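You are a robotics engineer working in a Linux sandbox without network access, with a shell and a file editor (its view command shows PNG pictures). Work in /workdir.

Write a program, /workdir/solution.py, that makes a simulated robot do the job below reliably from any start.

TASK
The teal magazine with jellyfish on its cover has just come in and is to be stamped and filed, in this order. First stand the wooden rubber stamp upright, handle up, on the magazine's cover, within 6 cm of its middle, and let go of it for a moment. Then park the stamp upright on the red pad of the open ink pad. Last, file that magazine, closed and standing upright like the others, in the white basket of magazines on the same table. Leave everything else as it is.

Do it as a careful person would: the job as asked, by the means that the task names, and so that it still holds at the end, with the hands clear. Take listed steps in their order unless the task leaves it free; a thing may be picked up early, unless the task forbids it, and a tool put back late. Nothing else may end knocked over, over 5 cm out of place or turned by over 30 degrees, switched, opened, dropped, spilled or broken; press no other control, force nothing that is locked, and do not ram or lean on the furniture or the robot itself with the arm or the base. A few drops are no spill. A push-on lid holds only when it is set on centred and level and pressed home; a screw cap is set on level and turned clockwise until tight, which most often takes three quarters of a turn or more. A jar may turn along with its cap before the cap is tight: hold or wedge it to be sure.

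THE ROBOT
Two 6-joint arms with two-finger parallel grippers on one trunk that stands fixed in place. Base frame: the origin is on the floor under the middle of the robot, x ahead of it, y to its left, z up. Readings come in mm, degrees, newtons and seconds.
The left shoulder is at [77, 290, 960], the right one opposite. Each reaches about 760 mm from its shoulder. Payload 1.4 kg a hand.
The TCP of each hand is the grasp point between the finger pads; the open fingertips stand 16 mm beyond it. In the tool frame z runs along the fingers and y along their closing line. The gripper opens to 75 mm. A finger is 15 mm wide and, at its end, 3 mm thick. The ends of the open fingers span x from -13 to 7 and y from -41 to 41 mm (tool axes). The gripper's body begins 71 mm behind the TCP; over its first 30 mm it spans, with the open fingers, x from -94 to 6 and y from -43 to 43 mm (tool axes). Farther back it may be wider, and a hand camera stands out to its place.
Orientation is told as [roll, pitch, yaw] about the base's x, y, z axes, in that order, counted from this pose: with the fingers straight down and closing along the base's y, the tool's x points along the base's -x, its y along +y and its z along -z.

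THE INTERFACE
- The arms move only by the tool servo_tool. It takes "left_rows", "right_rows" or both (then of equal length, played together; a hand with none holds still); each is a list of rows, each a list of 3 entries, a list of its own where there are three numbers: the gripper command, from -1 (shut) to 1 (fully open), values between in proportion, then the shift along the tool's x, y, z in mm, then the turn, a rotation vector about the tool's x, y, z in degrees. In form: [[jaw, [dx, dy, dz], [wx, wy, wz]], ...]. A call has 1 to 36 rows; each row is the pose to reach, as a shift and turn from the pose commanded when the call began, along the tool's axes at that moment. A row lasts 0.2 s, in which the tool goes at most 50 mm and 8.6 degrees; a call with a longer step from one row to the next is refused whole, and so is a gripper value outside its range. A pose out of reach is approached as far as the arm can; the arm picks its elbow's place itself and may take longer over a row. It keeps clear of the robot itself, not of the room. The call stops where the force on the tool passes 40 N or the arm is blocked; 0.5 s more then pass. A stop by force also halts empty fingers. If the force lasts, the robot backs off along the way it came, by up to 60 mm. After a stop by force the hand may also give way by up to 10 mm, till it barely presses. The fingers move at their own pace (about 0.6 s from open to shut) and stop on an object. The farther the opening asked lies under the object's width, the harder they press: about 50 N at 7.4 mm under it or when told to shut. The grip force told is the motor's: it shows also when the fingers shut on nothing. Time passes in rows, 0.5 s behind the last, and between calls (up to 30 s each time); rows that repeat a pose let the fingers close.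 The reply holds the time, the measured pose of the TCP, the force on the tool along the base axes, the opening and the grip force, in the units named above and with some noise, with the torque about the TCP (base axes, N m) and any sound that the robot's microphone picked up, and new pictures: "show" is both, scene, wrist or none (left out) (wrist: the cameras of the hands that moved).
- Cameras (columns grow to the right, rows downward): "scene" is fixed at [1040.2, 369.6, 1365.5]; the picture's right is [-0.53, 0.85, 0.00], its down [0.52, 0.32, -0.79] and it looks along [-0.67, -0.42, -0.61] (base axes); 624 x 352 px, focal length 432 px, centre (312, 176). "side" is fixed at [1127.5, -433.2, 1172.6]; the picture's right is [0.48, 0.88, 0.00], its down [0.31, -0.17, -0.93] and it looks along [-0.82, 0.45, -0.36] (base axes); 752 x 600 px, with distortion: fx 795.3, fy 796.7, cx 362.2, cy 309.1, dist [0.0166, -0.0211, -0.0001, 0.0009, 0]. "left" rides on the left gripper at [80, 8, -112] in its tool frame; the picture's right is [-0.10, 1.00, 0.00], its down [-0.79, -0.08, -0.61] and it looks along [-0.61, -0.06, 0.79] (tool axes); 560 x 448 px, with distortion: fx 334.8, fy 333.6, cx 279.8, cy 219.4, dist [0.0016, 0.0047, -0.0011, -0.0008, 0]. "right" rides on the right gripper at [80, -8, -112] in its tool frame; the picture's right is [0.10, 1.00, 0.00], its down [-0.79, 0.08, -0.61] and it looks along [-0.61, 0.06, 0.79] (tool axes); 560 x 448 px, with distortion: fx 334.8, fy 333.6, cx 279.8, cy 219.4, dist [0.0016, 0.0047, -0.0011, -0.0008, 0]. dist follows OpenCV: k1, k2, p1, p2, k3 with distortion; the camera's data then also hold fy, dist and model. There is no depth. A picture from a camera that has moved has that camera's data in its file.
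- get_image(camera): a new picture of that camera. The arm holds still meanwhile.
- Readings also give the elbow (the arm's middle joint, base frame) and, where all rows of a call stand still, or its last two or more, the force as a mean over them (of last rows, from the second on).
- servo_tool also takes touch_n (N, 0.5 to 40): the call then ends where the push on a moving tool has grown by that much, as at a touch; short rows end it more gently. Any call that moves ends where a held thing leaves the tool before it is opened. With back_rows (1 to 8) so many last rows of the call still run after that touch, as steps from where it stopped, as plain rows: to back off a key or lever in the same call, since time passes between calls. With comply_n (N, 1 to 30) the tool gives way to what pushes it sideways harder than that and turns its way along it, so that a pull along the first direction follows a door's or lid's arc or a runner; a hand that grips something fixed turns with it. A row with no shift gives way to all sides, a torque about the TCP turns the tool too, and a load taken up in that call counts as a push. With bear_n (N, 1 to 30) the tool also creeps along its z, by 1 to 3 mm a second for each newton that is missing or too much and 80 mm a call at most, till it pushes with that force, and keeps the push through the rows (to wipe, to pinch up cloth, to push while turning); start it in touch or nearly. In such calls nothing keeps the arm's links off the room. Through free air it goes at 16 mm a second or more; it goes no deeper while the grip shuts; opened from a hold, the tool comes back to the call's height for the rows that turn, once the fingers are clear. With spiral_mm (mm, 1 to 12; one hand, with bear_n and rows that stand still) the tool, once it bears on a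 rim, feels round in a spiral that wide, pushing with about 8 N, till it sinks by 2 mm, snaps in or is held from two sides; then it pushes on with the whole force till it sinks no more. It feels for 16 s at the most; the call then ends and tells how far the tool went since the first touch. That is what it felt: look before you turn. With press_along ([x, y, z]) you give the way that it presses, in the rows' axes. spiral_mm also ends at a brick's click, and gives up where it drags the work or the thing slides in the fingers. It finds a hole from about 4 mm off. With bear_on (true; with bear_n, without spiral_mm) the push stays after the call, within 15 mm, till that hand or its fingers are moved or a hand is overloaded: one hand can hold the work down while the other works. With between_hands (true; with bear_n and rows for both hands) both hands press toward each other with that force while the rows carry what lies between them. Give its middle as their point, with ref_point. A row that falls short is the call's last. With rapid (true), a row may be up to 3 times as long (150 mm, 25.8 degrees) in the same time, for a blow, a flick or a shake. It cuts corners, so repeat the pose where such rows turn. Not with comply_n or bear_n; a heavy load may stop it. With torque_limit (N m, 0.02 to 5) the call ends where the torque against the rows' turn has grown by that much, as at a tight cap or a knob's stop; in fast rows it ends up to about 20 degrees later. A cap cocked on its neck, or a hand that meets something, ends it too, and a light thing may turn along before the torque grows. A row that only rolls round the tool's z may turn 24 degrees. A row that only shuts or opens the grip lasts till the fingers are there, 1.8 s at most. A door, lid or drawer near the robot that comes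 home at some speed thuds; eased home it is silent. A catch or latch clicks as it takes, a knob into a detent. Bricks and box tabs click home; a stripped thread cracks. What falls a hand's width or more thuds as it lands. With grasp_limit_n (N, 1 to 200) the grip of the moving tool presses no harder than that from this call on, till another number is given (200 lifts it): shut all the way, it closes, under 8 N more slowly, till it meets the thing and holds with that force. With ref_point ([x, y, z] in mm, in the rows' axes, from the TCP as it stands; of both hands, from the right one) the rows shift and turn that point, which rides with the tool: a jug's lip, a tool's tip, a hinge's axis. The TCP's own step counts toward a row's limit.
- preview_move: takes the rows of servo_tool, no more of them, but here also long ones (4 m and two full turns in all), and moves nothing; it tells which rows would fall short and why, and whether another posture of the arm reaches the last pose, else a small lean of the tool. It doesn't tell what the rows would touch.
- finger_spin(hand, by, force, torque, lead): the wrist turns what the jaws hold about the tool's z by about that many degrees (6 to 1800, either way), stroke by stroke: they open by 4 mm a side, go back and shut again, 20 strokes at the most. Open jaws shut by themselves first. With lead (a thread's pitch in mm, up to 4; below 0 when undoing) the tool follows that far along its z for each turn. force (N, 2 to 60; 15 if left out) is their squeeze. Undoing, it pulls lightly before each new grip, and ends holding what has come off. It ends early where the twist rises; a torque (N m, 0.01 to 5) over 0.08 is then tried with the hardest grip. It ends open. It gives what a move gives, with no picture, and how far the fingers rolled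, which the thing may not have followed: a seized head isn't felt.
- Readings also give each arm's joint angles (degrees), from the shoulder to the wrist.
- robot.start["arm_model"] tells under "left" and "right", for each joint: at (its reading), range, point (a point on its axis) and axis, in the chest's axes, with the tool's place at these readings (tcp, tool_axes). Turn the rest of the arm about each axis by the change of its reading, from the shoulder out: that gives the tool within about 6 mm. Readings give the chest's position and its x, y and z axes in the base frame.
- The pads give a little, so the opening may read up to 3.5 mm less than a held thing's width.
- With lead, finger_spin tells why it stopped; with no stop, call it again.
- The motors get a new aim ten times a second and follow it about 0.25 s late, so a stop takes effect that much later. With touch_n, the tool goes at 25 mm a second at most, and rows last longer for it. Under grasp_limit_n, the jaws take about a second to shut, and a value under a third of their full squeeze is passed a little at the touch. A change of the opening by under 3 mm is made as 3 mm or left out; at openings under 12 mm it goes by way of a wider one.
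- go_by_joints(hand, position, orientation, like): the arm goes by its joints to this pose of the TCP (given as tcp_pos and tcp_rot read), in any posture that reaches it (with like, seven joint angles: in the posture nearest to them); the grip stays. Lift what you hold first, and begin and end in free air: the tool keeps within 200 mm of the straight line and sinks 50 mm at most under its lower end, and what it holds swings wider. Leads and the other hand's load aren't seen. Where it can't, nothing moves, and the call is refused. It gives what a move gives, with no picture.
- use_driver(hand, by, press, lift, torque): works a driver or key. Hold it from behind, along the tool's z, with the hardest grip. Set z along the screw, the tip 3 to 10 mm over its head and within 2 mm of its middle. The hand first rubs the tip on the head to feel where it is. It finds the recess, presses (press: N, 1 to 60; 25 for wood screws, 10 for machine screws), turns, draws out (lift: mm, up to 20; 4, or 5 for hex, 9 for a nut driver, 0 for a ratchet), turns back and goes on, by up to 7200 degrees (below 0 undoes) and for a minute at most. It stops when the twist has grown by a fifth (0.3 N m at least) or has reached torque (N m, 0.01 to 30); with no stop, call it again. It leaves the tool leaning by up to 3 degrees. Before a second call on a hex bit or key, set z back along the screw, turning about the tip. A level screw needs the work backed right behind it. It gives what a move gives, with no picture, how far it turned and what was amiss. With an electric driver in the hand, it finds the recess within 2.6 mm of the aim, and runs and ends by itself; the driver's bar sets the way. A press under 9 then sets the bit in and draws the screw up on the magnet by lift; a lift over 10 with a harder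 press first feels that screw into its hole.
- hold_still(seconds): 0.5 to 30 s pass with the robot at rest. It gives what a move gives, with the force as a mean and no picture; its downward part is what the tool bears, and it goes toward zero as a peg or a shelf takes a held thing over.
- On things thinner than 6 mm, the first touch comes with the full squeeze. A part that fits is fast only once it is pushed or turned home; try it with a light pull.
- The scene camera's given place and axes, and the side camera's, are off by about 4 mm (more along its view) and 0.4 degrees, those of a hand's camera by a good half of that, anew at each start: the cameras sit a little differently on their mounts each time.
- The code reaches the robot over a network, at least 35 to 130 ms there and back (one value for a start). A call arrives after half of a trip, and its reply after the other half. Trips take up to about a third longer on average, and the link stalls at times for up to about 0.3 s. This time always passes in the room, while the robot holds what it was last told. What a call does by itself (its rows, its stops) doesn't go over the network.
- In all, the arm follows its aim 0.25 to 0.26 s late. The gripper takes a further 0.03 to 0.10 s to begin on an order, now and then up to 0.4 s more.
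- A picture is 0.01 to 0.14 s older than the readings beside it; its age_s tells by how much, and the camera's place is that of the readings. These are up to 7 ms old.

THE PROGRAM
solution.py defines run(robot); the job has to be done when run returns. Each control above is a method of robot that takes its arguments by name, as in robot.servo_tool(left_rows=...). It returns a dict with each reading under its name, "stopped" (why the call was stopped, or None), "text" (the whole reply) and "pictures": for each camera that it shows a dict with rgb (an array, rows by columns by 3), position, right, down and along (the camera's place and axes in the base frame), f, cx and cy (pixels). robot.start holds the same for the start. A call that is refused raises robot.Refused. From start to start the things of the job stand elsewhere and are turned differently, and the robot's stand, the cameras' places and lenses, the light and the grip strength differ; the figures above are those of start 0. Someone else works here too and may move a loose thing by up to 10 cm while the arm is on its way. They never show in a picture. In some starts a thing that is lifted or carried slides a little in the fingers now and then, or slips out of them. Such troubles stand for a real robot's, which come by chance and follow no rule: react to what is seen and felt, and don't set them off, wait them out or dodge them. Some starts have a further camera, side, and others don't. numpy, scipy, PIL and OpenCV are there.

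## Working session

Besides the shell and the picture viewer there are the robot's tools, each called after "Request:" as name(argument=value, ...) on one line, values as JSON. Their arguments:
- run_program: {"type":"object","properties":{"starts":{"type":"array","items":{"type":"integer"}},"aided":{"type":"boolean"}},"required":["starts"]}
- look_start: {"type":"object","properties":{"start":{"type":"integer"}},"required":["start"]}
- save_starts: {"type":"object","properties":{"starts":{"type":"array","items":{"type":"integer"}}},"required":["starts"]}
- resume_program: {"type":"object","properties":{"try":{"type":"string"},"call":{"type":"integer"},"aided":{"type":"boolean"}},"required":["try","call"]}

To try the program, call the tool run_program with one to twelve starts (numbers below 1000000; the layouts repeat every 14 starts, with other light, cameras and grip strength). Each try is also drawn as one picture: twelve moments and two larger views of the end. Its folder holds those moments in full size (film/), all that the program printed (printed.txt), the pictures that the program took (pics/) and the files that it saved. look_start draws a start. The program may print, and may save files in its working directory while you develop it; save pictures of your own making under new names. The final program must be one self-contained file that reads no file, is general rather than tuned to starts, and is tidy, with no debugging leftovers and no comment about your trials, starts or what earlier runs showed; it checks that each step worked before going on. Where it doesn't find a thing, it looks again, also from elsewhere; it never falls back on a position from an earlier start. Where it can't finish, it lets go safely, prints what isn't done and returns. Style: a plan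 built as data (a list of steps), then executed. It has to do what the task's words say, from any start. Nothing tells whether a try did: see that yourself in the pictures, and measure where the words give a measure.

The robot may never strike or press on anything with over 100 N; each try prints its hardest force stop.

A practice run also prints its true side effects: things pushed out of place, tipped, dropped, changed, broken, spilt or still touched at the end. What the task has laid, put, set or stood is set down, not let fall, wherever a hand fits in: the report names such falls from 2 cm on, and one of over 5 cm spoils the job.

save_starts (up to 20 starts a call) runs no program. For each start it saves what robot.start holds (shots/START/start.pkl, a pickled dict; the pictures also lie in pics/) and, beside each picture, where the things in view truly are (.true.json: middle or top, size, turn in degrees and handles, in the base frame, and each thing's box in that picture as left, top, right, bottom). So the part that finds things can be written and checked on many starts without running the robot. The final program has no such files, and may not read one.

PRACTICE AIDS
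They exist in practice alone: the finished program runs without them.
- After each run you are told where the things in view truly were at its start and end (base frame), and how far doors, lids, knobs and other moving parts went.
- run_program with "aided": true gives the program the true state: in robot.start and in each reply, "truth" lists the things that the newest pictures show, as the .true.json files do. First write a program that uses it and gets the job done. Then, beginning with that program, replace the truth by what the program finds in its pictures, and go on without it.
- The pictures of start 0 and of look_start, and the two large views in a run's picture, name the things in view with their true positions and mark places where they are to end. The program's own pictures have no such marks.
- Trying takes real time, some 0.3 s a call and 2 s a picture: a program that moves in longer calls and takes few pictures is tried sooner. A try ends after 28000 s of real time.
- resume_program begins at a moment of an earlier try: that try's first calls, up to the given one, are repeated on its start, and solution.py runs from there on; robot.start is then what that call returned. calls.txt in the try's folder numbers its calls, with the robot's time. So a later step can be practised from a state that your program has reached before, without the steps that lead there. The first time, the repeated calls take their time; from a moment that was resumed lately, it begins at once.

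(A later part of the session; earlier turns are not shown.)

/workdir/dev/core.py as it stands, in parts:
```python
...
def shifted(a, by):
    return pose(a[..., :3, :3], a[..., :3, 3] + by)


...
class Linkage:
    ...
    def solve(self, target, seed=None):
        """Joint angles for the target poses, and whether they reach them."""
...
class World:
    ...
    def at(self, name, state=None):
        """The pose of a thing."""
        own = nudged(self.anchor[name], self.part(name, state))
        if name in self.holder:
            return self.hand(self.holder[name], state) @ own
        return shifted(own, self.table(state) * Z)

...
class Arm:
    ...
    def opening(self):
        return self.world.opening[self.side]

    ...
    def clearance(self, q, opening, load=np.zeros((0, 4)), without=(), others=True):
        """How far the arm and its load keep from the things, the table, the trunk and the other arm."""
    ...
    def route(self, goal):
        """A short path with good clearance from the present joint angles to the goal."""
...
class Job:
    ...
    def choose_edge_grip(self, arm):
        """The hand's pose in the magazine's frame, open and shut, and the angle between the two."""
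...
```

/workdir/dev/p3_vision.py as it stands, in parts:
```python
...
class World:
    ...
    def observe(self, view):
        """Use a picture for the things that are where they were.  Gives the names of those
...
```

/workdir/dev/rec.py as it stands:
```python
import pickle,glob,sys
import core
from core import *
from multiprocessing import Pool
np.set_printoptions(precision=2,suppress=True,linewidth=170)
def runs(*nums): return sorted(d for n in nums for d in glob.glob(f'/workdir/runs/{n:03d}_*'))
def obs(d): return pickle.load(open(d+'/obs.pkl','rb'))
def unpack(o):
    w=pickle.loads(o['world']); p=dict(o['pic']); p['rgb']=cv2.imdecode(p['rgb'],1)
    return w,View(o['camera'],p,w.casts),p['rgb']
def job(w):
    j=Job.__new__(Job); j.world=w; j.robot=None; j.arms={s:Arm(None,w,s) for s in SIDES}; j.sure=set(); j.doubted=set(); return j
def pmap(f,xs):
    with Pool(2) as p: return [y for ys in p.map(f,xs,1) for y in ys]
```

View /workdir/view/a.png

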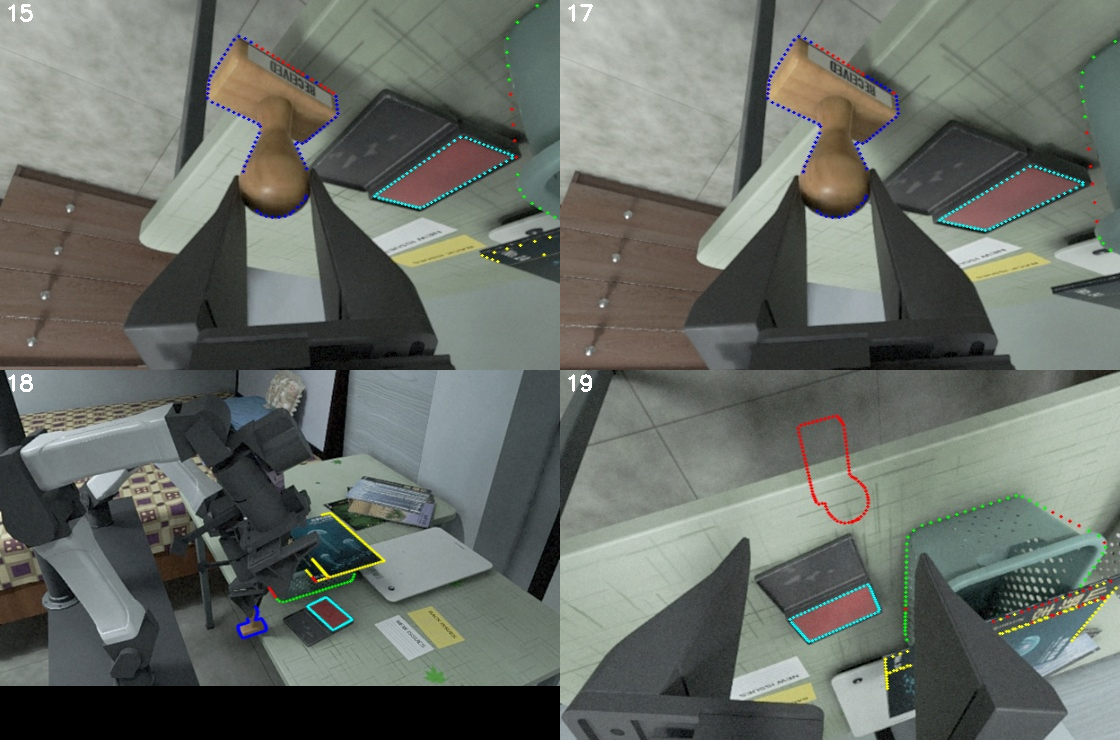

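```bash
cd /workdir/dev; grep -B9 -A5 PRINT ../runs/017_start118/log.txt | grep -v -E "route|choose_st" | sed 's/, /,/g' | cut -c1-130; echo; grep -B9 -A9 PRINT ../runs/017_start125/log.txt | sed 's/, /,/g' | cut -c1-130
```

```text
[  6  32.1]   #1 r 18 rows [315.4,-391.7,1094.5] w 74.9 g 0.1 F [0.8,0.0,-0.2] 
[  7  33.7]   #2 l 4 rows [315.0,385.4,1093.1] w 45.8 g 0.1 F [2.1,-0.7,0.4] 
[  8  40.3]   #3 l 25 rows [363.8,3.2,892.1] w 45.8 g 0.0 F [-0.8,1.5,1.0] 
[  9  40.3] OBS5 left mag+36/0.64 tra+35/0.51 pad+38/0.95 sta-10/1.00
[ 10  42.8]   #4 l 7 rows [309.0,-10.2,821.8] w 45.8 g 0.0 F [1.4,0.7,2.2] 
[ 11  42.8]   SEEK left stamp  True [328.4,-35.5,719.0] 0 2s
[ 11  42.8] OBS6 left tra+44/0.66 sta+103/0.63
[ 11  42.8] PRINT Trouble in trying to stand the stamp on the magazine's cover: the stamp has shifted.
[ 11  42.8] recover
[ 12  47.0]   #5 l 4 rows [308.4,-9.6,820.4] w 74.9 g 0.0 F [-1.2,1.0,2.3] 
[ 12  47.0] take_stamp magazine
[ 12  47.0]    choose_-> right ([0.0,0.0,61.0],[-4.1,4.9,-7.7],[-5.5,-8.0,-2.2]) 6s

[ 66 145.4]   #2 l 17 rows [374.1,211.9,1050.1] w 75.0 g 0.1 F [-0.9,1.4,-0.4] 
[ 67 145.4] OBS33 left mag-7/0.71 bas+49/0.84
[ 67 145.4] locate magazine left
[ 67 145.4]   route left room 108 0s
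[ 68 150.9]   #3 l 21 rows [464.4,35.1,1004.9] w 75.0 g 0.1 F [-5.8,3.5,-3.6] 
[ 69 150.9] OBS34 left mag+173/0.86 bas-6/0.67 tra-4/0.00 pad+18/1.00 sta+31/0.97
[ 69 150.9] choose_edge_grip
[ 69 150.9]    choose_-> ([-62.5,107.5,0.0],[9.3,0.0,-3.7],[-3.7,0.0,-9.3]) ([-62.5,107.5,0.0],[10.0,0.0,0.0],[0.0,0.0,-10.0]) 22.
[ 70 154.2]   #1 l 4 rows [464.1,34.8,1005.7] w 56.0 g 0.0 F [-2.4,1.6,-1.3] 
[ 70 154.2] PRINT Trouble in trying to file the magazine in the white basket: there is no free way for the left arm.
[ 70 154.2] recover
[ 71 160.7]   #2 l 6 rows [457.6,42.1,999.8] w 56.0 g 0.1 F [6.1,-4.0,4.0] 
[ 72 162.2]   #3 l 4 rows [457.4,43.1,999.0] w 75.0 g 0.0 F [2.7,-1.6,-0.1] 
[ 72 162.2] take_magazine
[ 72 162.2] locate basket left
[ 72 162.2]   route left room 108 0s
[ 73 167.3]   #1 l 21 rows [374.2,214.0,1055.0] w 75.0 g 0.2 F [3.1,-1.7,2.6] 
[ 74 167.3] OBS35 left mag-6/1.00 bas+49/0.73
[ 74 167.3] locate magazine left
```

```bash
cd /workdir/dev && export OPENBLAS_NUM_THREADS=1 && sed -n '/ 69 150.9\] choose_edge/,$p' ../runs/017_start125/log.txt | grep -E "choose_->|route" | sed -n '2,8p' | cut -c1-150; cat > t44.py <<'E'
from rec import *
import time
d=[d for d in runs(17) if d.endswith('125')][0]
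w,v,_=unpack(obs(d)[34]); w.observe(v); w.opening['left']=56.; j=job(w); arm=j.arms['left']
o,s,p=j.choose_edge_grip(arm); M=w.at('magazine')
T=shifted(M@o,-70*(M@s)[:3,2]); g,ok=arm.links.solve(T)
print(arm.joints,g,ok,arm.clearance(np.array([arm.joints,g]),56.),arm.clearance(np.array([arm.joints,g]),56.,others=False))
for k in range(8):
    t=time.time()
    try: P=arm.route(g); print('ok',arm.clearance(P,56.)[::6],round(time.time()-t,1))
    except Trouble: print('fail')
E
python3 t44.py
```

```text
[ 72 162.2]   route left room 108 0s
[ 74 167.3]   route left room 110 0s
[ 76 173.2]    choose_-> ([-62.5, 107.5, 0.0], [9.3, 0.0, -3.7], [-3.7, 0.0, -9.3]) ([-62.5, 107.5, 0.0], [10.0, 0.0, 0.0], [0.0, 0.0, -10.0]) 22.0 1s
[ 77 176.8]   route left room 19 1s
[ 80 184.6]   route left room 19 0s
[ 94 211.3]   route left room 30 2s
[ 96 223.3]   route right room 168 0s
[26.5  43.19 41.87 77.75 79.64 28.58] [ 36.82  38.05 152.27 -73.43 123.42 105.75] True [151.59  19.  ] [151.59  19.  ]
fail
ok [150.39 145.08 144.84 152.49 159.46 123.74  94.42  79.5   57.14  51.83  35.06  23.76] 1.3
ok [147.57 125.57 114.24 108.29  92.62  60.37  41.55  37.85  37.2   37.68  36.27  25.57] 4.2
ok [149.7  135.3  117.14  98.47  78.13  46.66  29.49  42.1   52.22  38.36  28.05  24.25] 1.4
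ok [143.92 100.61  65.29  32.84  40.38  51.99  40.45  27.64  27.97  49.27  39.21  23.91] 1.4
ok [151.54 153.35 159.   168.62 169.08 109.64  59.49  29.63  44.48  32.91  24.59  23.33] 1.3
ok [148.97 131.63 113.75  92.34  66.77  51.77  45.85  40.28  47.43  49.24  33.08  23.3 ] 2.7
ok [146.35 114.53  84.53  61.09  49.05  39.3   60.48  50.61  33.26  51.32  37.3   24.46] 2.8
```

```bash
cd /workdir && ls dev runs | head -100 && wc -l dev/p*.py
```

```text
dev:
T.npy
__pycache__
brief.sh
build.sh
col0.py
core.py
crop.py
dv.py
fitq.py
gt.py
gt3.pkl
inject.txt
kin.py
p1_geom.py
p2_things.py
p3_vision.py
p4_motion.py
p5_job.py
peek.py
prof.pkl
rec.py
res.py
resume.txt
show.py
summ.py
t1.py
t10.py
t11.py
t12.py
t13.py
t14.py
t15.py
t16.py
t2.py
t20.py
t21.py
t22.py
t23.py
t24.py
t25.py
t26.py
t3.py
t30.py
t31.py
t32.py
t33.py
t4.py
t40.py
t41.py
t42.py
t43.py
t44.py
t5.py
t6.py
t7.py
t8.py
t9.py
trace.py
v1
v2
vis0.py
wrap.py

runs:
003_start3
004_start3
005_start0
006_start1
006_start5
007_start2
007_start4
007_start6
007_start7
007_start8
007_start9
008_start10
008_start11
008_start12
008_start13
008_start14
008_start15
008_start16
008_start17
008_start18
008_start19
008_start20
008_start21
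009_start10
009_start12
009_start17
009_start26
010_start28
010_start30
010_start31
010_start32
011_start34
011_start36
012_start101
012_start102
  234 dev/p1_geom.py
   99 dev/p2_things.py
  454 dev/p3_vision.py
  204 dev/p4_motion.py
  513 dev/p5_job.py
   15 dev/peek.py
 1519 total
```

```bash
cd /workdir/dev && cat p5_job.py
```

```text
# ---------------------------------------------------------------- the job

def tilted(azimuth, tilt, roll):
    """A hand's rotation: fingers down, leaning out toward the azimuth, rolled about themselves."""
    return turn(Z, azimuth) @ turn(Y, -np.asarray(tilt)) @ DOWN @ turn(Z, roll)


def backed(hand, by):
    return hand @ pose(position=-by * Z)


REST = {"left": pose(tilted(20, 30, 0), (310, 390, 1090)),
        "right": pose(tilted(-20, 30, 0), (310, -390, 1090))}
LOOKOUTS = [("right", (420, -60)), ("right", (430, -330)), ("left", (450, 130)), ("right", (600, -150))]
NEARBY = 130.0                          # how far around its place a missing thing is sought first
STAND_OFF = 100.0                       # how far short of its aim an arm stops to look again
KNOB_OPENING, EDGE_OPENING = 46.0, 56.0
EDGE_GRIP = np.transpose([-Y, -Z, X])   # fingers along the magazine's head edge, camera inward

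# A kind of grip on the stamp.  height: of the TCP on its axis; opening: before the fingers shut;
# tilt: the best one; tilts, rolls, azimuths: those to try, in the stamp's frame.
Pinch = namedtuple("Pinch", "height opening tilt tilts rolls azimuths")
ROLLS = (0, -20, 20, -40, 40, 160, 180, 200)
FROM_ABOVE = Pinch(KNOB, KNOB_OPENING, 35, range(25, 66, 5), ROLLS, range(0, 360, 10))
ACROSS_KNOB = Pinch(KNOB, KNOB_OPENING, 90, range(60, 141, 10), ROLLS, range(0, 360, 15))
ACROSS_BLOCK = Pinch(STAMP_BLOCK / 2, FULL_OPENING, 90, range(50, 161, 5), (0, -12, 12, 168, 180, 192),
                     [square + off for square in range(0, 360, 90) for off in (-10, 0, 10)])

# origin: the thing's pose before; grip: its pose in the hand; way: the hand's poses and openings.
Taking = namedtuple("Taking", "origin grip way")


class Job:
    def __init__(self, robot):
        self.robot, self.world = robot, World(robot.start)
        self.arms = {side: Arm(robot, self.world, side) for side in SIDES}
        self.sure = set()               # things that a hand's camera has seen where they are
        self.doubted = set()            # things that were missed once already
        self.taking = None

    # -- seeing

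    def picture(self, camera):
        return self.world.view(camera, self.robot.get_image(camera=camera))

    def seek(self, view, name, anywhere=False):
        """Find a thing anew in a picture, near its place or anywhere; True if it was found."""
        world = self.world
        if anywhere:
            under = name == "tray" and "magazine" in world.anchor
            return world.find(view, name, *((world.at("magazine")[:3, 3], NEARBY) if under else ()))
        before, old, coarse = world.saved(), world.at(name), view.camera == "scene"
        if not world.find(view, name, old[:3, 3], NEARBY, strictly=coarse):
            return False
        if coarse and apart(old, world.at(name)) < 15:
            world.restore(before)
        else:
            self.sure.discard(name)
        return True

    def study(self, view, wanted, anywhere=False, settled=()):
        """Update the estimate with a picture.  Gives the things that it shows, and those
        that it should show but does not."""
        seen, missing = self.world.observe(view)
        for name in SHAPES:
            lost = name in wanted and (anywhere or name not in self.world.anchor)
            moved = name in missing and (name in wanted or view.camera == "scene")
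            if (lost or moved) and name not in {*seen, *settled, *self.world.holder}:
                seen |= {name} if self.seek(view, name, lost) else set()
        if view.camera in SIDES:
            self.sure |= seen
        return seen, missing - seen

    def look(self, cameras, wanted, anywhere=False):
        """Study a new picture of each camera.  Gives the things seen, and the wanted ones missed."""
        seen, missed = set(), set()
        for camera in cameras:
            shown, missing = self.study(self.picture(camera), wanted, anywhere, seen)
            seen, missed = seen | shown, missed | missing
        return seen, (missed - seen) & set(wanted)

    def sees(self, cameras, name, anywhere=False):
        return name in self.look(cameras, [name], anywhere)[0]

    def confirm(self, cameras, names):
        """Look for things at their places.  Only the first miss counts: a camera may be dazzled."""
        for name in self.look(cameras, names)[1] - self.doubted:
            self.doubted.add(name)
            self.sure.discard(name)
            raise Trouble("the %s is not where it was" % name)

    def watch(self, arm, points, name=None, distances=(250, 320, 400), normals=(Z,)):
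        """Take a hand to a new place from which its camera has a good view of the points,
        square enough to the faces with these normals."""
        azimuth, tilt, roll, distance = combinations(
            range(-60, 91, 15), range(0, 76, 10), range(-60, 61, 30), distances)
        mount, rotation = self.world.mount[arm.side], tilted(azimuth, tilt, roll)
        sight = mount[:3, 3] + distance[:, None] * (mount[:3, :3] @ unit(np.array([0, -0.3, 1])))
        hands = pose(rotation, points.mean(0) - (rotation @ sight[..., None])[..., 0])
        value = arm.rate(hands, FULL_OPENING, others=True, load=arm.load())
        hands, value, distance = (a[value > 10] for a in (hands, value, distance))
        if not len(hands):
            return
        ahead = place(inverse(hands @ mount), points)
        across, down = np.moveaxis(ahead[..., :2] / np.maximum(ahead[..., 2:], 1), -1, 0)
        shown = (abs(across) < 0.75) & (down > -0.6) & (down < np.where(abs(across) < 0.2, 0.2, -0.15))
        shown &= self.world.unscreened((hands @ mount)[:, None, :3, 3], name, points)
        square = np.minimum((unit((hands @ mount)[:, :3, 3] - points.mean(0)) @ np.transpose(normals)).min(1), 0.8)
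        away = apart(arm.hand, hands)
        arm.travel(hands[np.argmax(shown.mean(1) + 1.5 * square + value / 50 - distance / 2000
                                   - away / 3000 - (away < 80))])

    def inspect(self, name, side):
        """Look closely at a thing's place with a hand's camera; True if it is there or nearby."""
        where = self.world.at(name)
        self.sure.discard(name)
        if not side:
            side = "left" if where[1, 3] > 180 and lean(where) < 45 and not self.arms["left"].held else "right"
        points = place(where, np.vstack(SHAPES[name].parts))
        self.watch(self.use_only(side), points[::1 + len(points) // 24], name,
                   normals=[where[:3, 2] if name in FLAT else Z])
        view = self.picture(side)
        if name == "stamp":             # its knob fits at any turn, so all turns are compared
            self.seek(view, name)
        return name in self.study(view, [name])[0]

    def locate(self, name, side=None):
        """Have a hand's camera see a thing at rest: where it was, or else wherever it is."""
        if name in self.world.anchor and (self.inspect(name, side) or self.inspect(name, side)):
            return
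        if self.sees(["scene"], name, anywhere=True) and self.inspect(name, side):
            return
        for other, spot in LOOKOUTS:
            self.watch(self.use_only(other), circle(90, self.world.table()) + [*spot, 0], distances=(330, 400))
            if self.sees([other], name, anywhere=True) and self.inspect(name, side):
                return
        raise Trouble("the %s is nowhere to be seen" % name)

    def make_sure_of(self, *names):
        for name in names:
            if name not in self.sure:
                self.locate(name)

    def survey(self):
        """Find all things, with the first pictures and then with a closer look."""
        if not self.world.anchor:
            for camera in ("scene", "right", "left"):
                self.study(self.world.view(camera, self.robot.start), SHAPES.keys() - self.sure)
            self.sure -= {"pad", "stamp"}
        self.make_sure_of(*SHAPES)

    def all_found(self):
        return self.sure >= SHAPES.keys()

    def rests(self, name, cameras, as_asked):
        """Whether a thing is let go and rests as asked, by the estimate and then by a new look."""
        if name in self.world.holder or not as_asked():
            return False
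        if not self.sees(cameras, name):
            self.locate(name)
        return as_asked()

    # -- handling

    def is_resting(self, side):
        return apart(self.arms[side].hand, REST[side]) < 70

    def use_only(self, side):
        """Get the other arm out of the way, unless it holds something; gives this one."""
        other = self.arms[SIDES[side == "left"]]
        if not other.held and not self.is_resting(other.side):
            other.travel(REST[other.side])
        return self.arms[side]

    def close_in(self, arm, cameras, names, aim, stages):
        """Take the hand through the poses aim(stage), looking on the way and after each of them:
        things may be moved, or slide in the fingers."""
        planned = aim(stages[-1])
        legs = [(functools.partial(arm.travel, short=STAND_OFF), stages[0]), (arm.travel, stages[0])]
        for move, stage in legs + [(arm.settle, stage) for stage in stages[1:]]:
            move(aim(stage))
            self.confirm(cameras, names)
            if apart(planned, aim(stages[-1])) > 30:
                raise Trouble("the %s has shifted" % " or the ".join(names))

    def take(self, arm, name, outside, moves, grip):
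        """Shut the fingers on a thing after these (pose, opening) moves, and lift it."""
        way = [(outside, arm.opening), (arm.hand, arm.opening), *moves]
        self.taking = Taking(self.world.at(name), grip, way)
        self.sure.discard(name)
        self.doubted.discard(name)
        for hand, opening in moves:
            arm.glide(hand, opening)
        arm.set_jaw(0, HOLDS[name].force, rows=7)
        if not arm.grips(name):
            raise Trouble("the fingers did not meet the %s" % name)
        self.world.put(name, arm.hand @ grip, spread(2.5, 2), arm.side)
        arm.glide(shifted(arm.hand, HOLDS[name].lift * Z))
        arm.retreat()

    def let_go(self, arm, opening, where, uncertainty):
        """Open the fingers; the thing is then expected at this pose."""
        self.sure.discard(arm.held)
        self.doubted.discard(arm.held)
        self.world.put(arm.held, where, uncertainty)
        arm.set_jaw(opening, rows=8)

    def put_back(self, arm):
        """Undo the taking of the held thing."""
        slid = self.taking.grip @ inverse(arm.grip())
        (hand, opening), *way_out = [(hand @ slid, opening) for hand, opening in self.taking.way[::-1]]
        arm.travel(shifted(hand, 50 * Z))
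        arm.glide(hand)
        self.let_go(arm, opening, self.taking.origin, level_spread(8, 5))
        for hand, opening in way_out:
            arm.glide(hand, opening)

    def landing(self, name):
        """Where a thing that has left the fingers has most likely come to rest."""
        world, where = self.world, self.world.at(name)
        if name == "stamp":
            foot = where[:3, 3] * [1, 1, 0]
            return pose(turn(Z, heading(where[:3, 0])), foot + world.support(foot[None]) * Z), level_spread(8, 8)
        if norm((where - self.slot(0))[:2, 3]) < 60 and lean(where) > 60:
            return self.slot(0, leaning=FRONT_LEAN + 2), np.array([6, 8, 2, 3, 1, 3])
        return self.taking.origin, level_spread(15, 8)

    def recover(self):
        """After trouble: feel what the hands still hold, and draw them out of tight places."""
        for arm in self.arms.values():
            if arm.held:
                arm.set_jaw(0, HOLDS[arm.held].force, rows=6)
            if arm.held and arm.grips(arm.held):
                self.world.allow_slip(arm.held, times=2)
            elif arm.held:
                self.let_go(arm, 22, *self.landing(arm.held))
            elif arm.jaw < -0.9:
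                arm.set_jaw(KNOB_OPENING)
            arm.retreat()
            if not arm.held and arm.jaw < 1:
                arm.set_jaw(FULL_OPENING)

    def clear_hands(self):
        """Put back what is still held, or else set it down on the spot, and take the hands away."""
        for arm in self.arms.values():
            try:
                if arm.held:
                    self.put_back(arm)
            except Trouble:
                if arm.held:
                    arm.lower()
                    self.let_go(arm, FULL_OPENING, self.world.at(arm.held), spread(10, 10))
                raise
        for side in SIDES:
            self.use_only(side)

    def hands_are_clear(self):
        return not self.world.holder and all(map(self.is_resting, SIDES))

    # -- the stamp

    def stand_on(self, target, arm):
        """The frame in which the stamp is to stand on the magazine, the pad or a free spot of the table."""
        world = self.world
        if target == "table":
            x, y = combinations(range(340, 451, 20), range(-350, 201, 25))
            spots = np.stack([x, y, 0 * x + world.table()], -1)
            room = np.minimum(world.distance(spots + RIM / 2 * Z, ["stamp"]), 120)
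            return pose(position=spots[np.argmax(room - norm(spots[:, :2] - [390, -100]) / 8)])
        where = world.at(target)
        if target == "pad":
            return pose(turn(Z, heading(where[:3, 0])), where[:3, 3] + PAD_TOP * Z)
        nearer = unit((arm.links.points[0] - where[:3, 3]) * [1, 1, 0])
        return pose(position=where[:3, 3] + 30 * nearer + HALF_THICKNESS * Z)

    def rate_stamp_grips(self, arm, hands, opening, lift=40):
        """How good these poses at the stamp are, with the ways to them and up from them."""
        value = arm.rate(hands, opening, without=["stamp"])
        for other in (backed(hands, 25), backed(hands, 50), shifted(hands, lift * Z)):
            good = value > 0
            value[good] = np.minimum(value[good], arm.rate(other[good], opening, without=["stamp"]))
        return value

    def choose_stamp_grip(self, pinch, target):
        """The arm, and its hand's pose in the stamp's frame, that do best both here and at the target."""
        world, azimuths, best = self.world, np.array(pinch.azimuths), (-np.inf, None, None)
        tilt, roll, depth, azimuth = (a.reshape(-1, len(azimuths)) for a in combinations(
            pinch.tilts, pinch.rolls, (0, 5, 10), azimuths))
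        grips = pose(tilted(azimuth, tilt, roll), pinch.height * Z)
        grips = grips @ pose(position=depth[..., None] * unit(np.array([0.5, 0, -1])))
        misfit = (target == "pad") * np.maximum(abs(wrapped(azimuths - azimuths[:, None], 180)) - 8, 0)
        balls = carried(grips, hand_balls(pinch.opening))
        fits = (to_stamp(balls[..., :3]) - balls[..., 3]).min(-1) > 3
        hands, block = world.at("stamp") @ grips, place(world.at("stamp"), STAMP_BLOCK * Z[None])
        for arm in self.arms.values():
            here = there = self.rate_stamp_grips(arm, hands, pinch.opening, lift=20)
            if target:
                there = self.rate_stamp_grips(arm, self.stand_on(target, arm) @ grips, pinch.opening)
                there = (np.minimum(there, 18)[:, None] - misfit).max(-1)
            in_view = world.unscreened((hands @ world.mount[arm.side])[..., :3, 3], "stamp", block)
            value = np.minimum(here, there) + 0.1 * (here + there) + 5 * in_view + 2 * (arm.side == "right")
            value -= abs(wrapped(roll, 180)) / 10 + 10 * (roll > 90) + depth / 4 + abs(tilt - pinch.tilt) / 10
            value[~fits | (np.minimum(here, there) < 1)] = -np.inf
            if value.max() > best[0]:
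                best = (value.max(), arm, grips.reshape(-1, 4, 4)[np.argmax(value)])
        return best[1:]

    def take_stamp(self, target):
        """Take the stamp with a grip that can stand it on the target, or else with one that can move it."""
        world = self.world
        if "stamp" in world.holder:
            return
        self.make_sure_of("tray", target, "stamp")
        for pinch, destination in ((FROM_ABOVE, target), (FROM_ABOVE, "table"), (ACROSS_KNOB, None),
                                   (ACROSS_BLOCK, None)):
            arm, grip = self.choose_stamp_grip(pinch, destination)
            if arm:
                break
        else:
            self.sure.discard("stamp")
            raise Trouble("the fingers have no room at the stamp")

        def aim(by):
            return backed(world.at("stamp") @ grip, by)

        self.use_only(arm.side).set_jaw(pinch.opening)
        self.close_in(arm, [arm.side], ["stamp"], aim, (50, 25, 0))
        arm.settle(aim(0))
        self.take(arm, "stamp", aim(50), [], inverse(arm.hand) @ world.at("stamp"))
        self.confirm([arm.side, "scene"], ["stamp"])

    def set_stamp(self, target):
        """Stand the stamp on the target.  If this grip can't, stand it on the table or lay it there
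        with its knob toward the robot, to be taken anew."""
        world, yaws = self.world, np.arange(0, 360, 4.0)
        arm = self.arms[world.holder["stamp"]]
        opening = min(round(arm.opening) + 24, FULL_OPENING)
        upright = pose(turn(Z, yaws))
        lying = np.vstack([upright @ rest @ pose(turn(Z, flip))
                           for rest, _ in stamp_rests()[1:] for flip in (0, 180)])
        askew = (target == "pad") * abs(wrapped(yaws, 180))
        self.make_sure_of(target)
        for destination, stands, bonus in ((target, upright, -np.maximum(askew - 8, 0.2 * askew)),
                                           ("table", upright, 0), ("table", lying, 6 - 3 * lying[:, 0, 2])):
            hands = self.stand_on(destination, arm) @ stands @ inverse(arm.grip())
            value = self.rate_stamp_grips(arm, hands, opening - 8) + bonus
            if value.max() > 0:
                break
        else:
            return self.put_back(arm)

        def aim(height):
            stand = self.stand_on(destination, arm) @ stands[np.argmax(value)]
            return shifted(stand, height * Z) @ inverse(arm.grip())

        self.close_in(arm, [arm.side, "scene"], ["stamp", target], aim, (35, 12))
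        arm.glide(aim(-3))
        stand = aim(0) @ arm.grip()
        self.let_go(arm, opening, shifted(stand, (world.at("stamp") - stand)[:3, 3] * [1, 1, 0]),
                    level_spread(4, 5))
        arm.glide(backed(arm.hand, 50))
        arm.set_jaw(FULL_OPENING)

    def stamp_stands_on(self, target):
        def as_asked():
            own = inverse(self.world.at(target)) @ self.world.at("stamp")
            if target == "magazine":
                return lean(own) < 10 and norm(own[:2, 3]) < 52 and abs(own[2, 3] - HALF_THICKNESS) < 8
            foot = place(own, rectangle(STAMP_X, STAMP_Y, 0))
            return lean(own) < 10 and to_rectangle(foot, PAD_X, PAD_Y).max() < 1

        side = min(SIDES, key=lambda side: norm((self.world.hand(side) - self.world.at("stamp"))[:3, 3]))
        return self.rests("stamp", [side, "scene"], as_asked)

    # -- the magazine

    def slot(self, height, skew=0.0, leaning=8.0):
        """The magazine's pose before the filed issues, its foot so high over the basket's floor;
        skew turns it in its own plane."""
        rotation, sine = turn(X, 90 - leaning) @ turn(Z, skew), np.sin(np.radians(skew))
        foot = [1 + 25 * sine, FRONT_FOOT - 12 + 0.1 * height, BASKET_FLOOR + height + HALF_WIDTH * abs(sine)]
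        return self.world.at("basket") @ pose(rotation, foot + rotation @ Y * HALF_HEIGHT)

    def tipped(self, angle):
        """The magazine's pose when its spine is raised and it rests on the tray's far rim."""
        lying = self.world.at("magazine")
        rim = place(inverse(lying) @ self.world.at("tray"), np.array([[RIM_X - 5, 0, RIM]]))[0]
        pivot = pose(position=[min(rim[0], HALF_WIDTH), 0, -HALF_THICKNESS])
        return lying @ pivot @ pose(turn(Y, angle)) @ inverse(pivot)

    def choose_edge_grip(self, arm):
        """The hand's pose in the magazine's frame, open and shut, and the angle between the two."""
        inward, inset, swing, pitch, bank, sink = combinations(
            (30, 40, 50), (18, 24, 30), (0, -10, -20), range(14, 35, 4), (0, 6), (0, 5, 10))
        point = np.stack([inward - HALF_WIDTH, HALF_HEIGHT - inset, 0 * inward], -1)
        shut = pose(turn(Z, swing) @ EDGE_GRIP, point)
        opened = pose(turn(X, bank) @ turn(Y, pitch) @ shut[:, :3, :3], point - sink[:, None] * Z)
        lying = self.world.at("magazine")
        away = -(lying @ shut)[:, :3, 2]
        value = np.min([arm.rate(shifted(lying @ opened, by * away), EDGE_OPENING) for by in (0, 20, 45, 70)]
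                       + [arm.rate(hand, 24.0, without=["magazine"]) for hand in
                          (self.tipped(pitch) @ shut, self.slot(0) @ shut, self.slot(125) @ shut)], 0)
        score = np.minimum(value, 12) + value / 10 - pitch / 8 - bank / 4 + inward / 15 + inset / 4 - swing / 10
        best = np.argmax(score)
        if value[best] < 1:
            raise Trouble("the fingers have no room at the magazine's edge")
        return opened[best], shut[best], pitch[best]

    def take_magazine(self):
        world = self.world
        if "magazine" in world.holder:
            return
        self.make_sure_of("tray")
        self.locate("basket", "left")
        self.locate("magazine", "left")
        if lean(world.at("magazine")) > 10:
            raise Trouble("the magazine does not lie flat")
        arm = self.use_only("left")
        opened, shut, pitch = self.choose_edge_grip(arm)

        def aim(by):
            return shifted(world.at("magazine") @ opened, -by * (world.at("magazine") @ shut)[:3, 2])

        arm.set_jaw(EDGE_OPENING)
        self.close_in(arm, ["left", "scene"], ["magazine"], aim, (70, 45))
        arm.settle(aim(0))
        halfway = nudged(opened, between(opened, shut) * [1, 1, 1, 0.5, 0.5, 0.5])
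        moves = [(self.tipped(pitch / 2) @ halfway, 30), (shifted(self.tipped(pitch) @ shut, 12 * Z), 14)]
        self.take(arm, "magazine", aim(70), moves, inverse(shut))
        self.confirm(["scene"], ["magazine"])

    def choose_skew(self, arm):
        """The least skew with which the arm can lower the magazine, however it has turned in the fingers."""
        skews = np.arange(-24, 25, 2.0)
        hands = np.array([[self.slot(height, skew) for skew in skews] for height in (0, 45, 130)])
        value = arm.rate(hands @ inverse(arm.grip()), 24.0).min(0)
        best = np.argmax(np.minimum(value, 4) - abs(skews) / 4)
        return skews[best] if value[best] > 0 else None

    def file_magazine(self):
        """Lower the magazine before the filed issues; if this grip can't, put it back, to be taken anew."""
        world, arm = self.world, self.arms["left"]
        self.make_sure_of("basket")
        if self.choose_skew(arm) is None:
            return self.put_back(arm)

        def aim(height):
            return self.slot(height, self.choose_skew(arm) or 0) @ inverse(arm.grip())

        self.use_only("left").travel(aim(130), short=STAND_OFF)
        points = np.vstack([place(self.slot(60), rectangle(HALF_WIDTH, HALF_HEIGHT, 8)),
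                            place(world.at("basket"), rectangle(RIM_X, 30, RIM + 5) - 60 * Y)])
        self.watch(self.arms["right"], points, "magazine", (420, 480, 540), [self.slot(60)[:3, 2], Z])
        self.close_in(arm, ["right", "scene"], ["magazine", "basket"], aim, (130, 122, 45))
        arm.settle(aim(-1))
        self.let_go(arm, 22, *self.landing("magazine"))
        arm.glide(shifted(arm.hand, 75 * self.slot(0, leaning=FRONT_LEAN - 3)[:3, 1] - 10 * X))

    def magazine_is_filed(self):
        def as_asked():
            own = inverse(self.world.at("basket")) @ self.world.at("magazine")
            return (own[2, 1] > 0.88 and abs(own[0, 3]) < 25 and abs(own[1, 3]) < RIM_Y
                    and own[2, 3] < BASKET_FLOOR + HALF_HEIGHT + 10)

        return self.rests("magazine", ["right", "scene"], as_asked)


# ---------------------------------------------------------------- the plan
# A check or an action is a method of Job, followed by its arguments.

Step = namedtuple("Step", "goal check actions")
PLAN = [
    Step("find the things", (Job.all_found,), [(Job.survey,)]),
    Step("stand the stamp on the magazine's cover", (Job.stamp_stands_on, "magazine"),
         [(Job.take_stamp, "magazine"), (Job.set_stamp, "magazine")]),
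    Step("park the stamp on the ink pad", (Job.stamp_stands_on, "pad"),
         [(Job.take_stamp, "pad"), (Job.set_stamp, "pad")]),
    Step("file the magazine in the white basket", (Job.magazine_is_filed,),
         [(Job.take_magazine,), (Job.file_magazine,)]),
    Step("see that the stamp is still parked", (Job.stamp_stands_on, "pad"),
         [(Job.take_stamp, "pad"), (Job.set_stamp, "pad")]),
    Step("take the hands clear", (Job.hands_are_clear,), [(Job.clear_hands,)]),
]
TRIES = 7


def attempt(job, step, troubled=False):
    """Carry out a step until its check passes, beginning anew after trouble; False if it never does."""
    def call(method, *arguments):
        return method(job, *arguments)

    for actions in [step.actions] * TRIES + [[]]:
        try:
            if troubled:
                job.recover()
            troubled = False
            if call(*step.check):
                return True
            for action in actions:
                call(*action)
        except (Trouble, job.robot.Refused) as trouble:
            print("Trouble in trying to %s: %s." % (step.goal, trouble))
            troubled = True
    return False


def run(robot):
    job = Job(robot)
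    for number, step in enumerate(PLAN):
        if not attempt(job, step):
            cleared = step is not PLAN[-1] and attempt(job, PLAN[-1], troubled=True)
            print("Not done: %s." % "; ".join(left.goal for left in PLAN[number:len(PLAN) - cleared]))
            return
```

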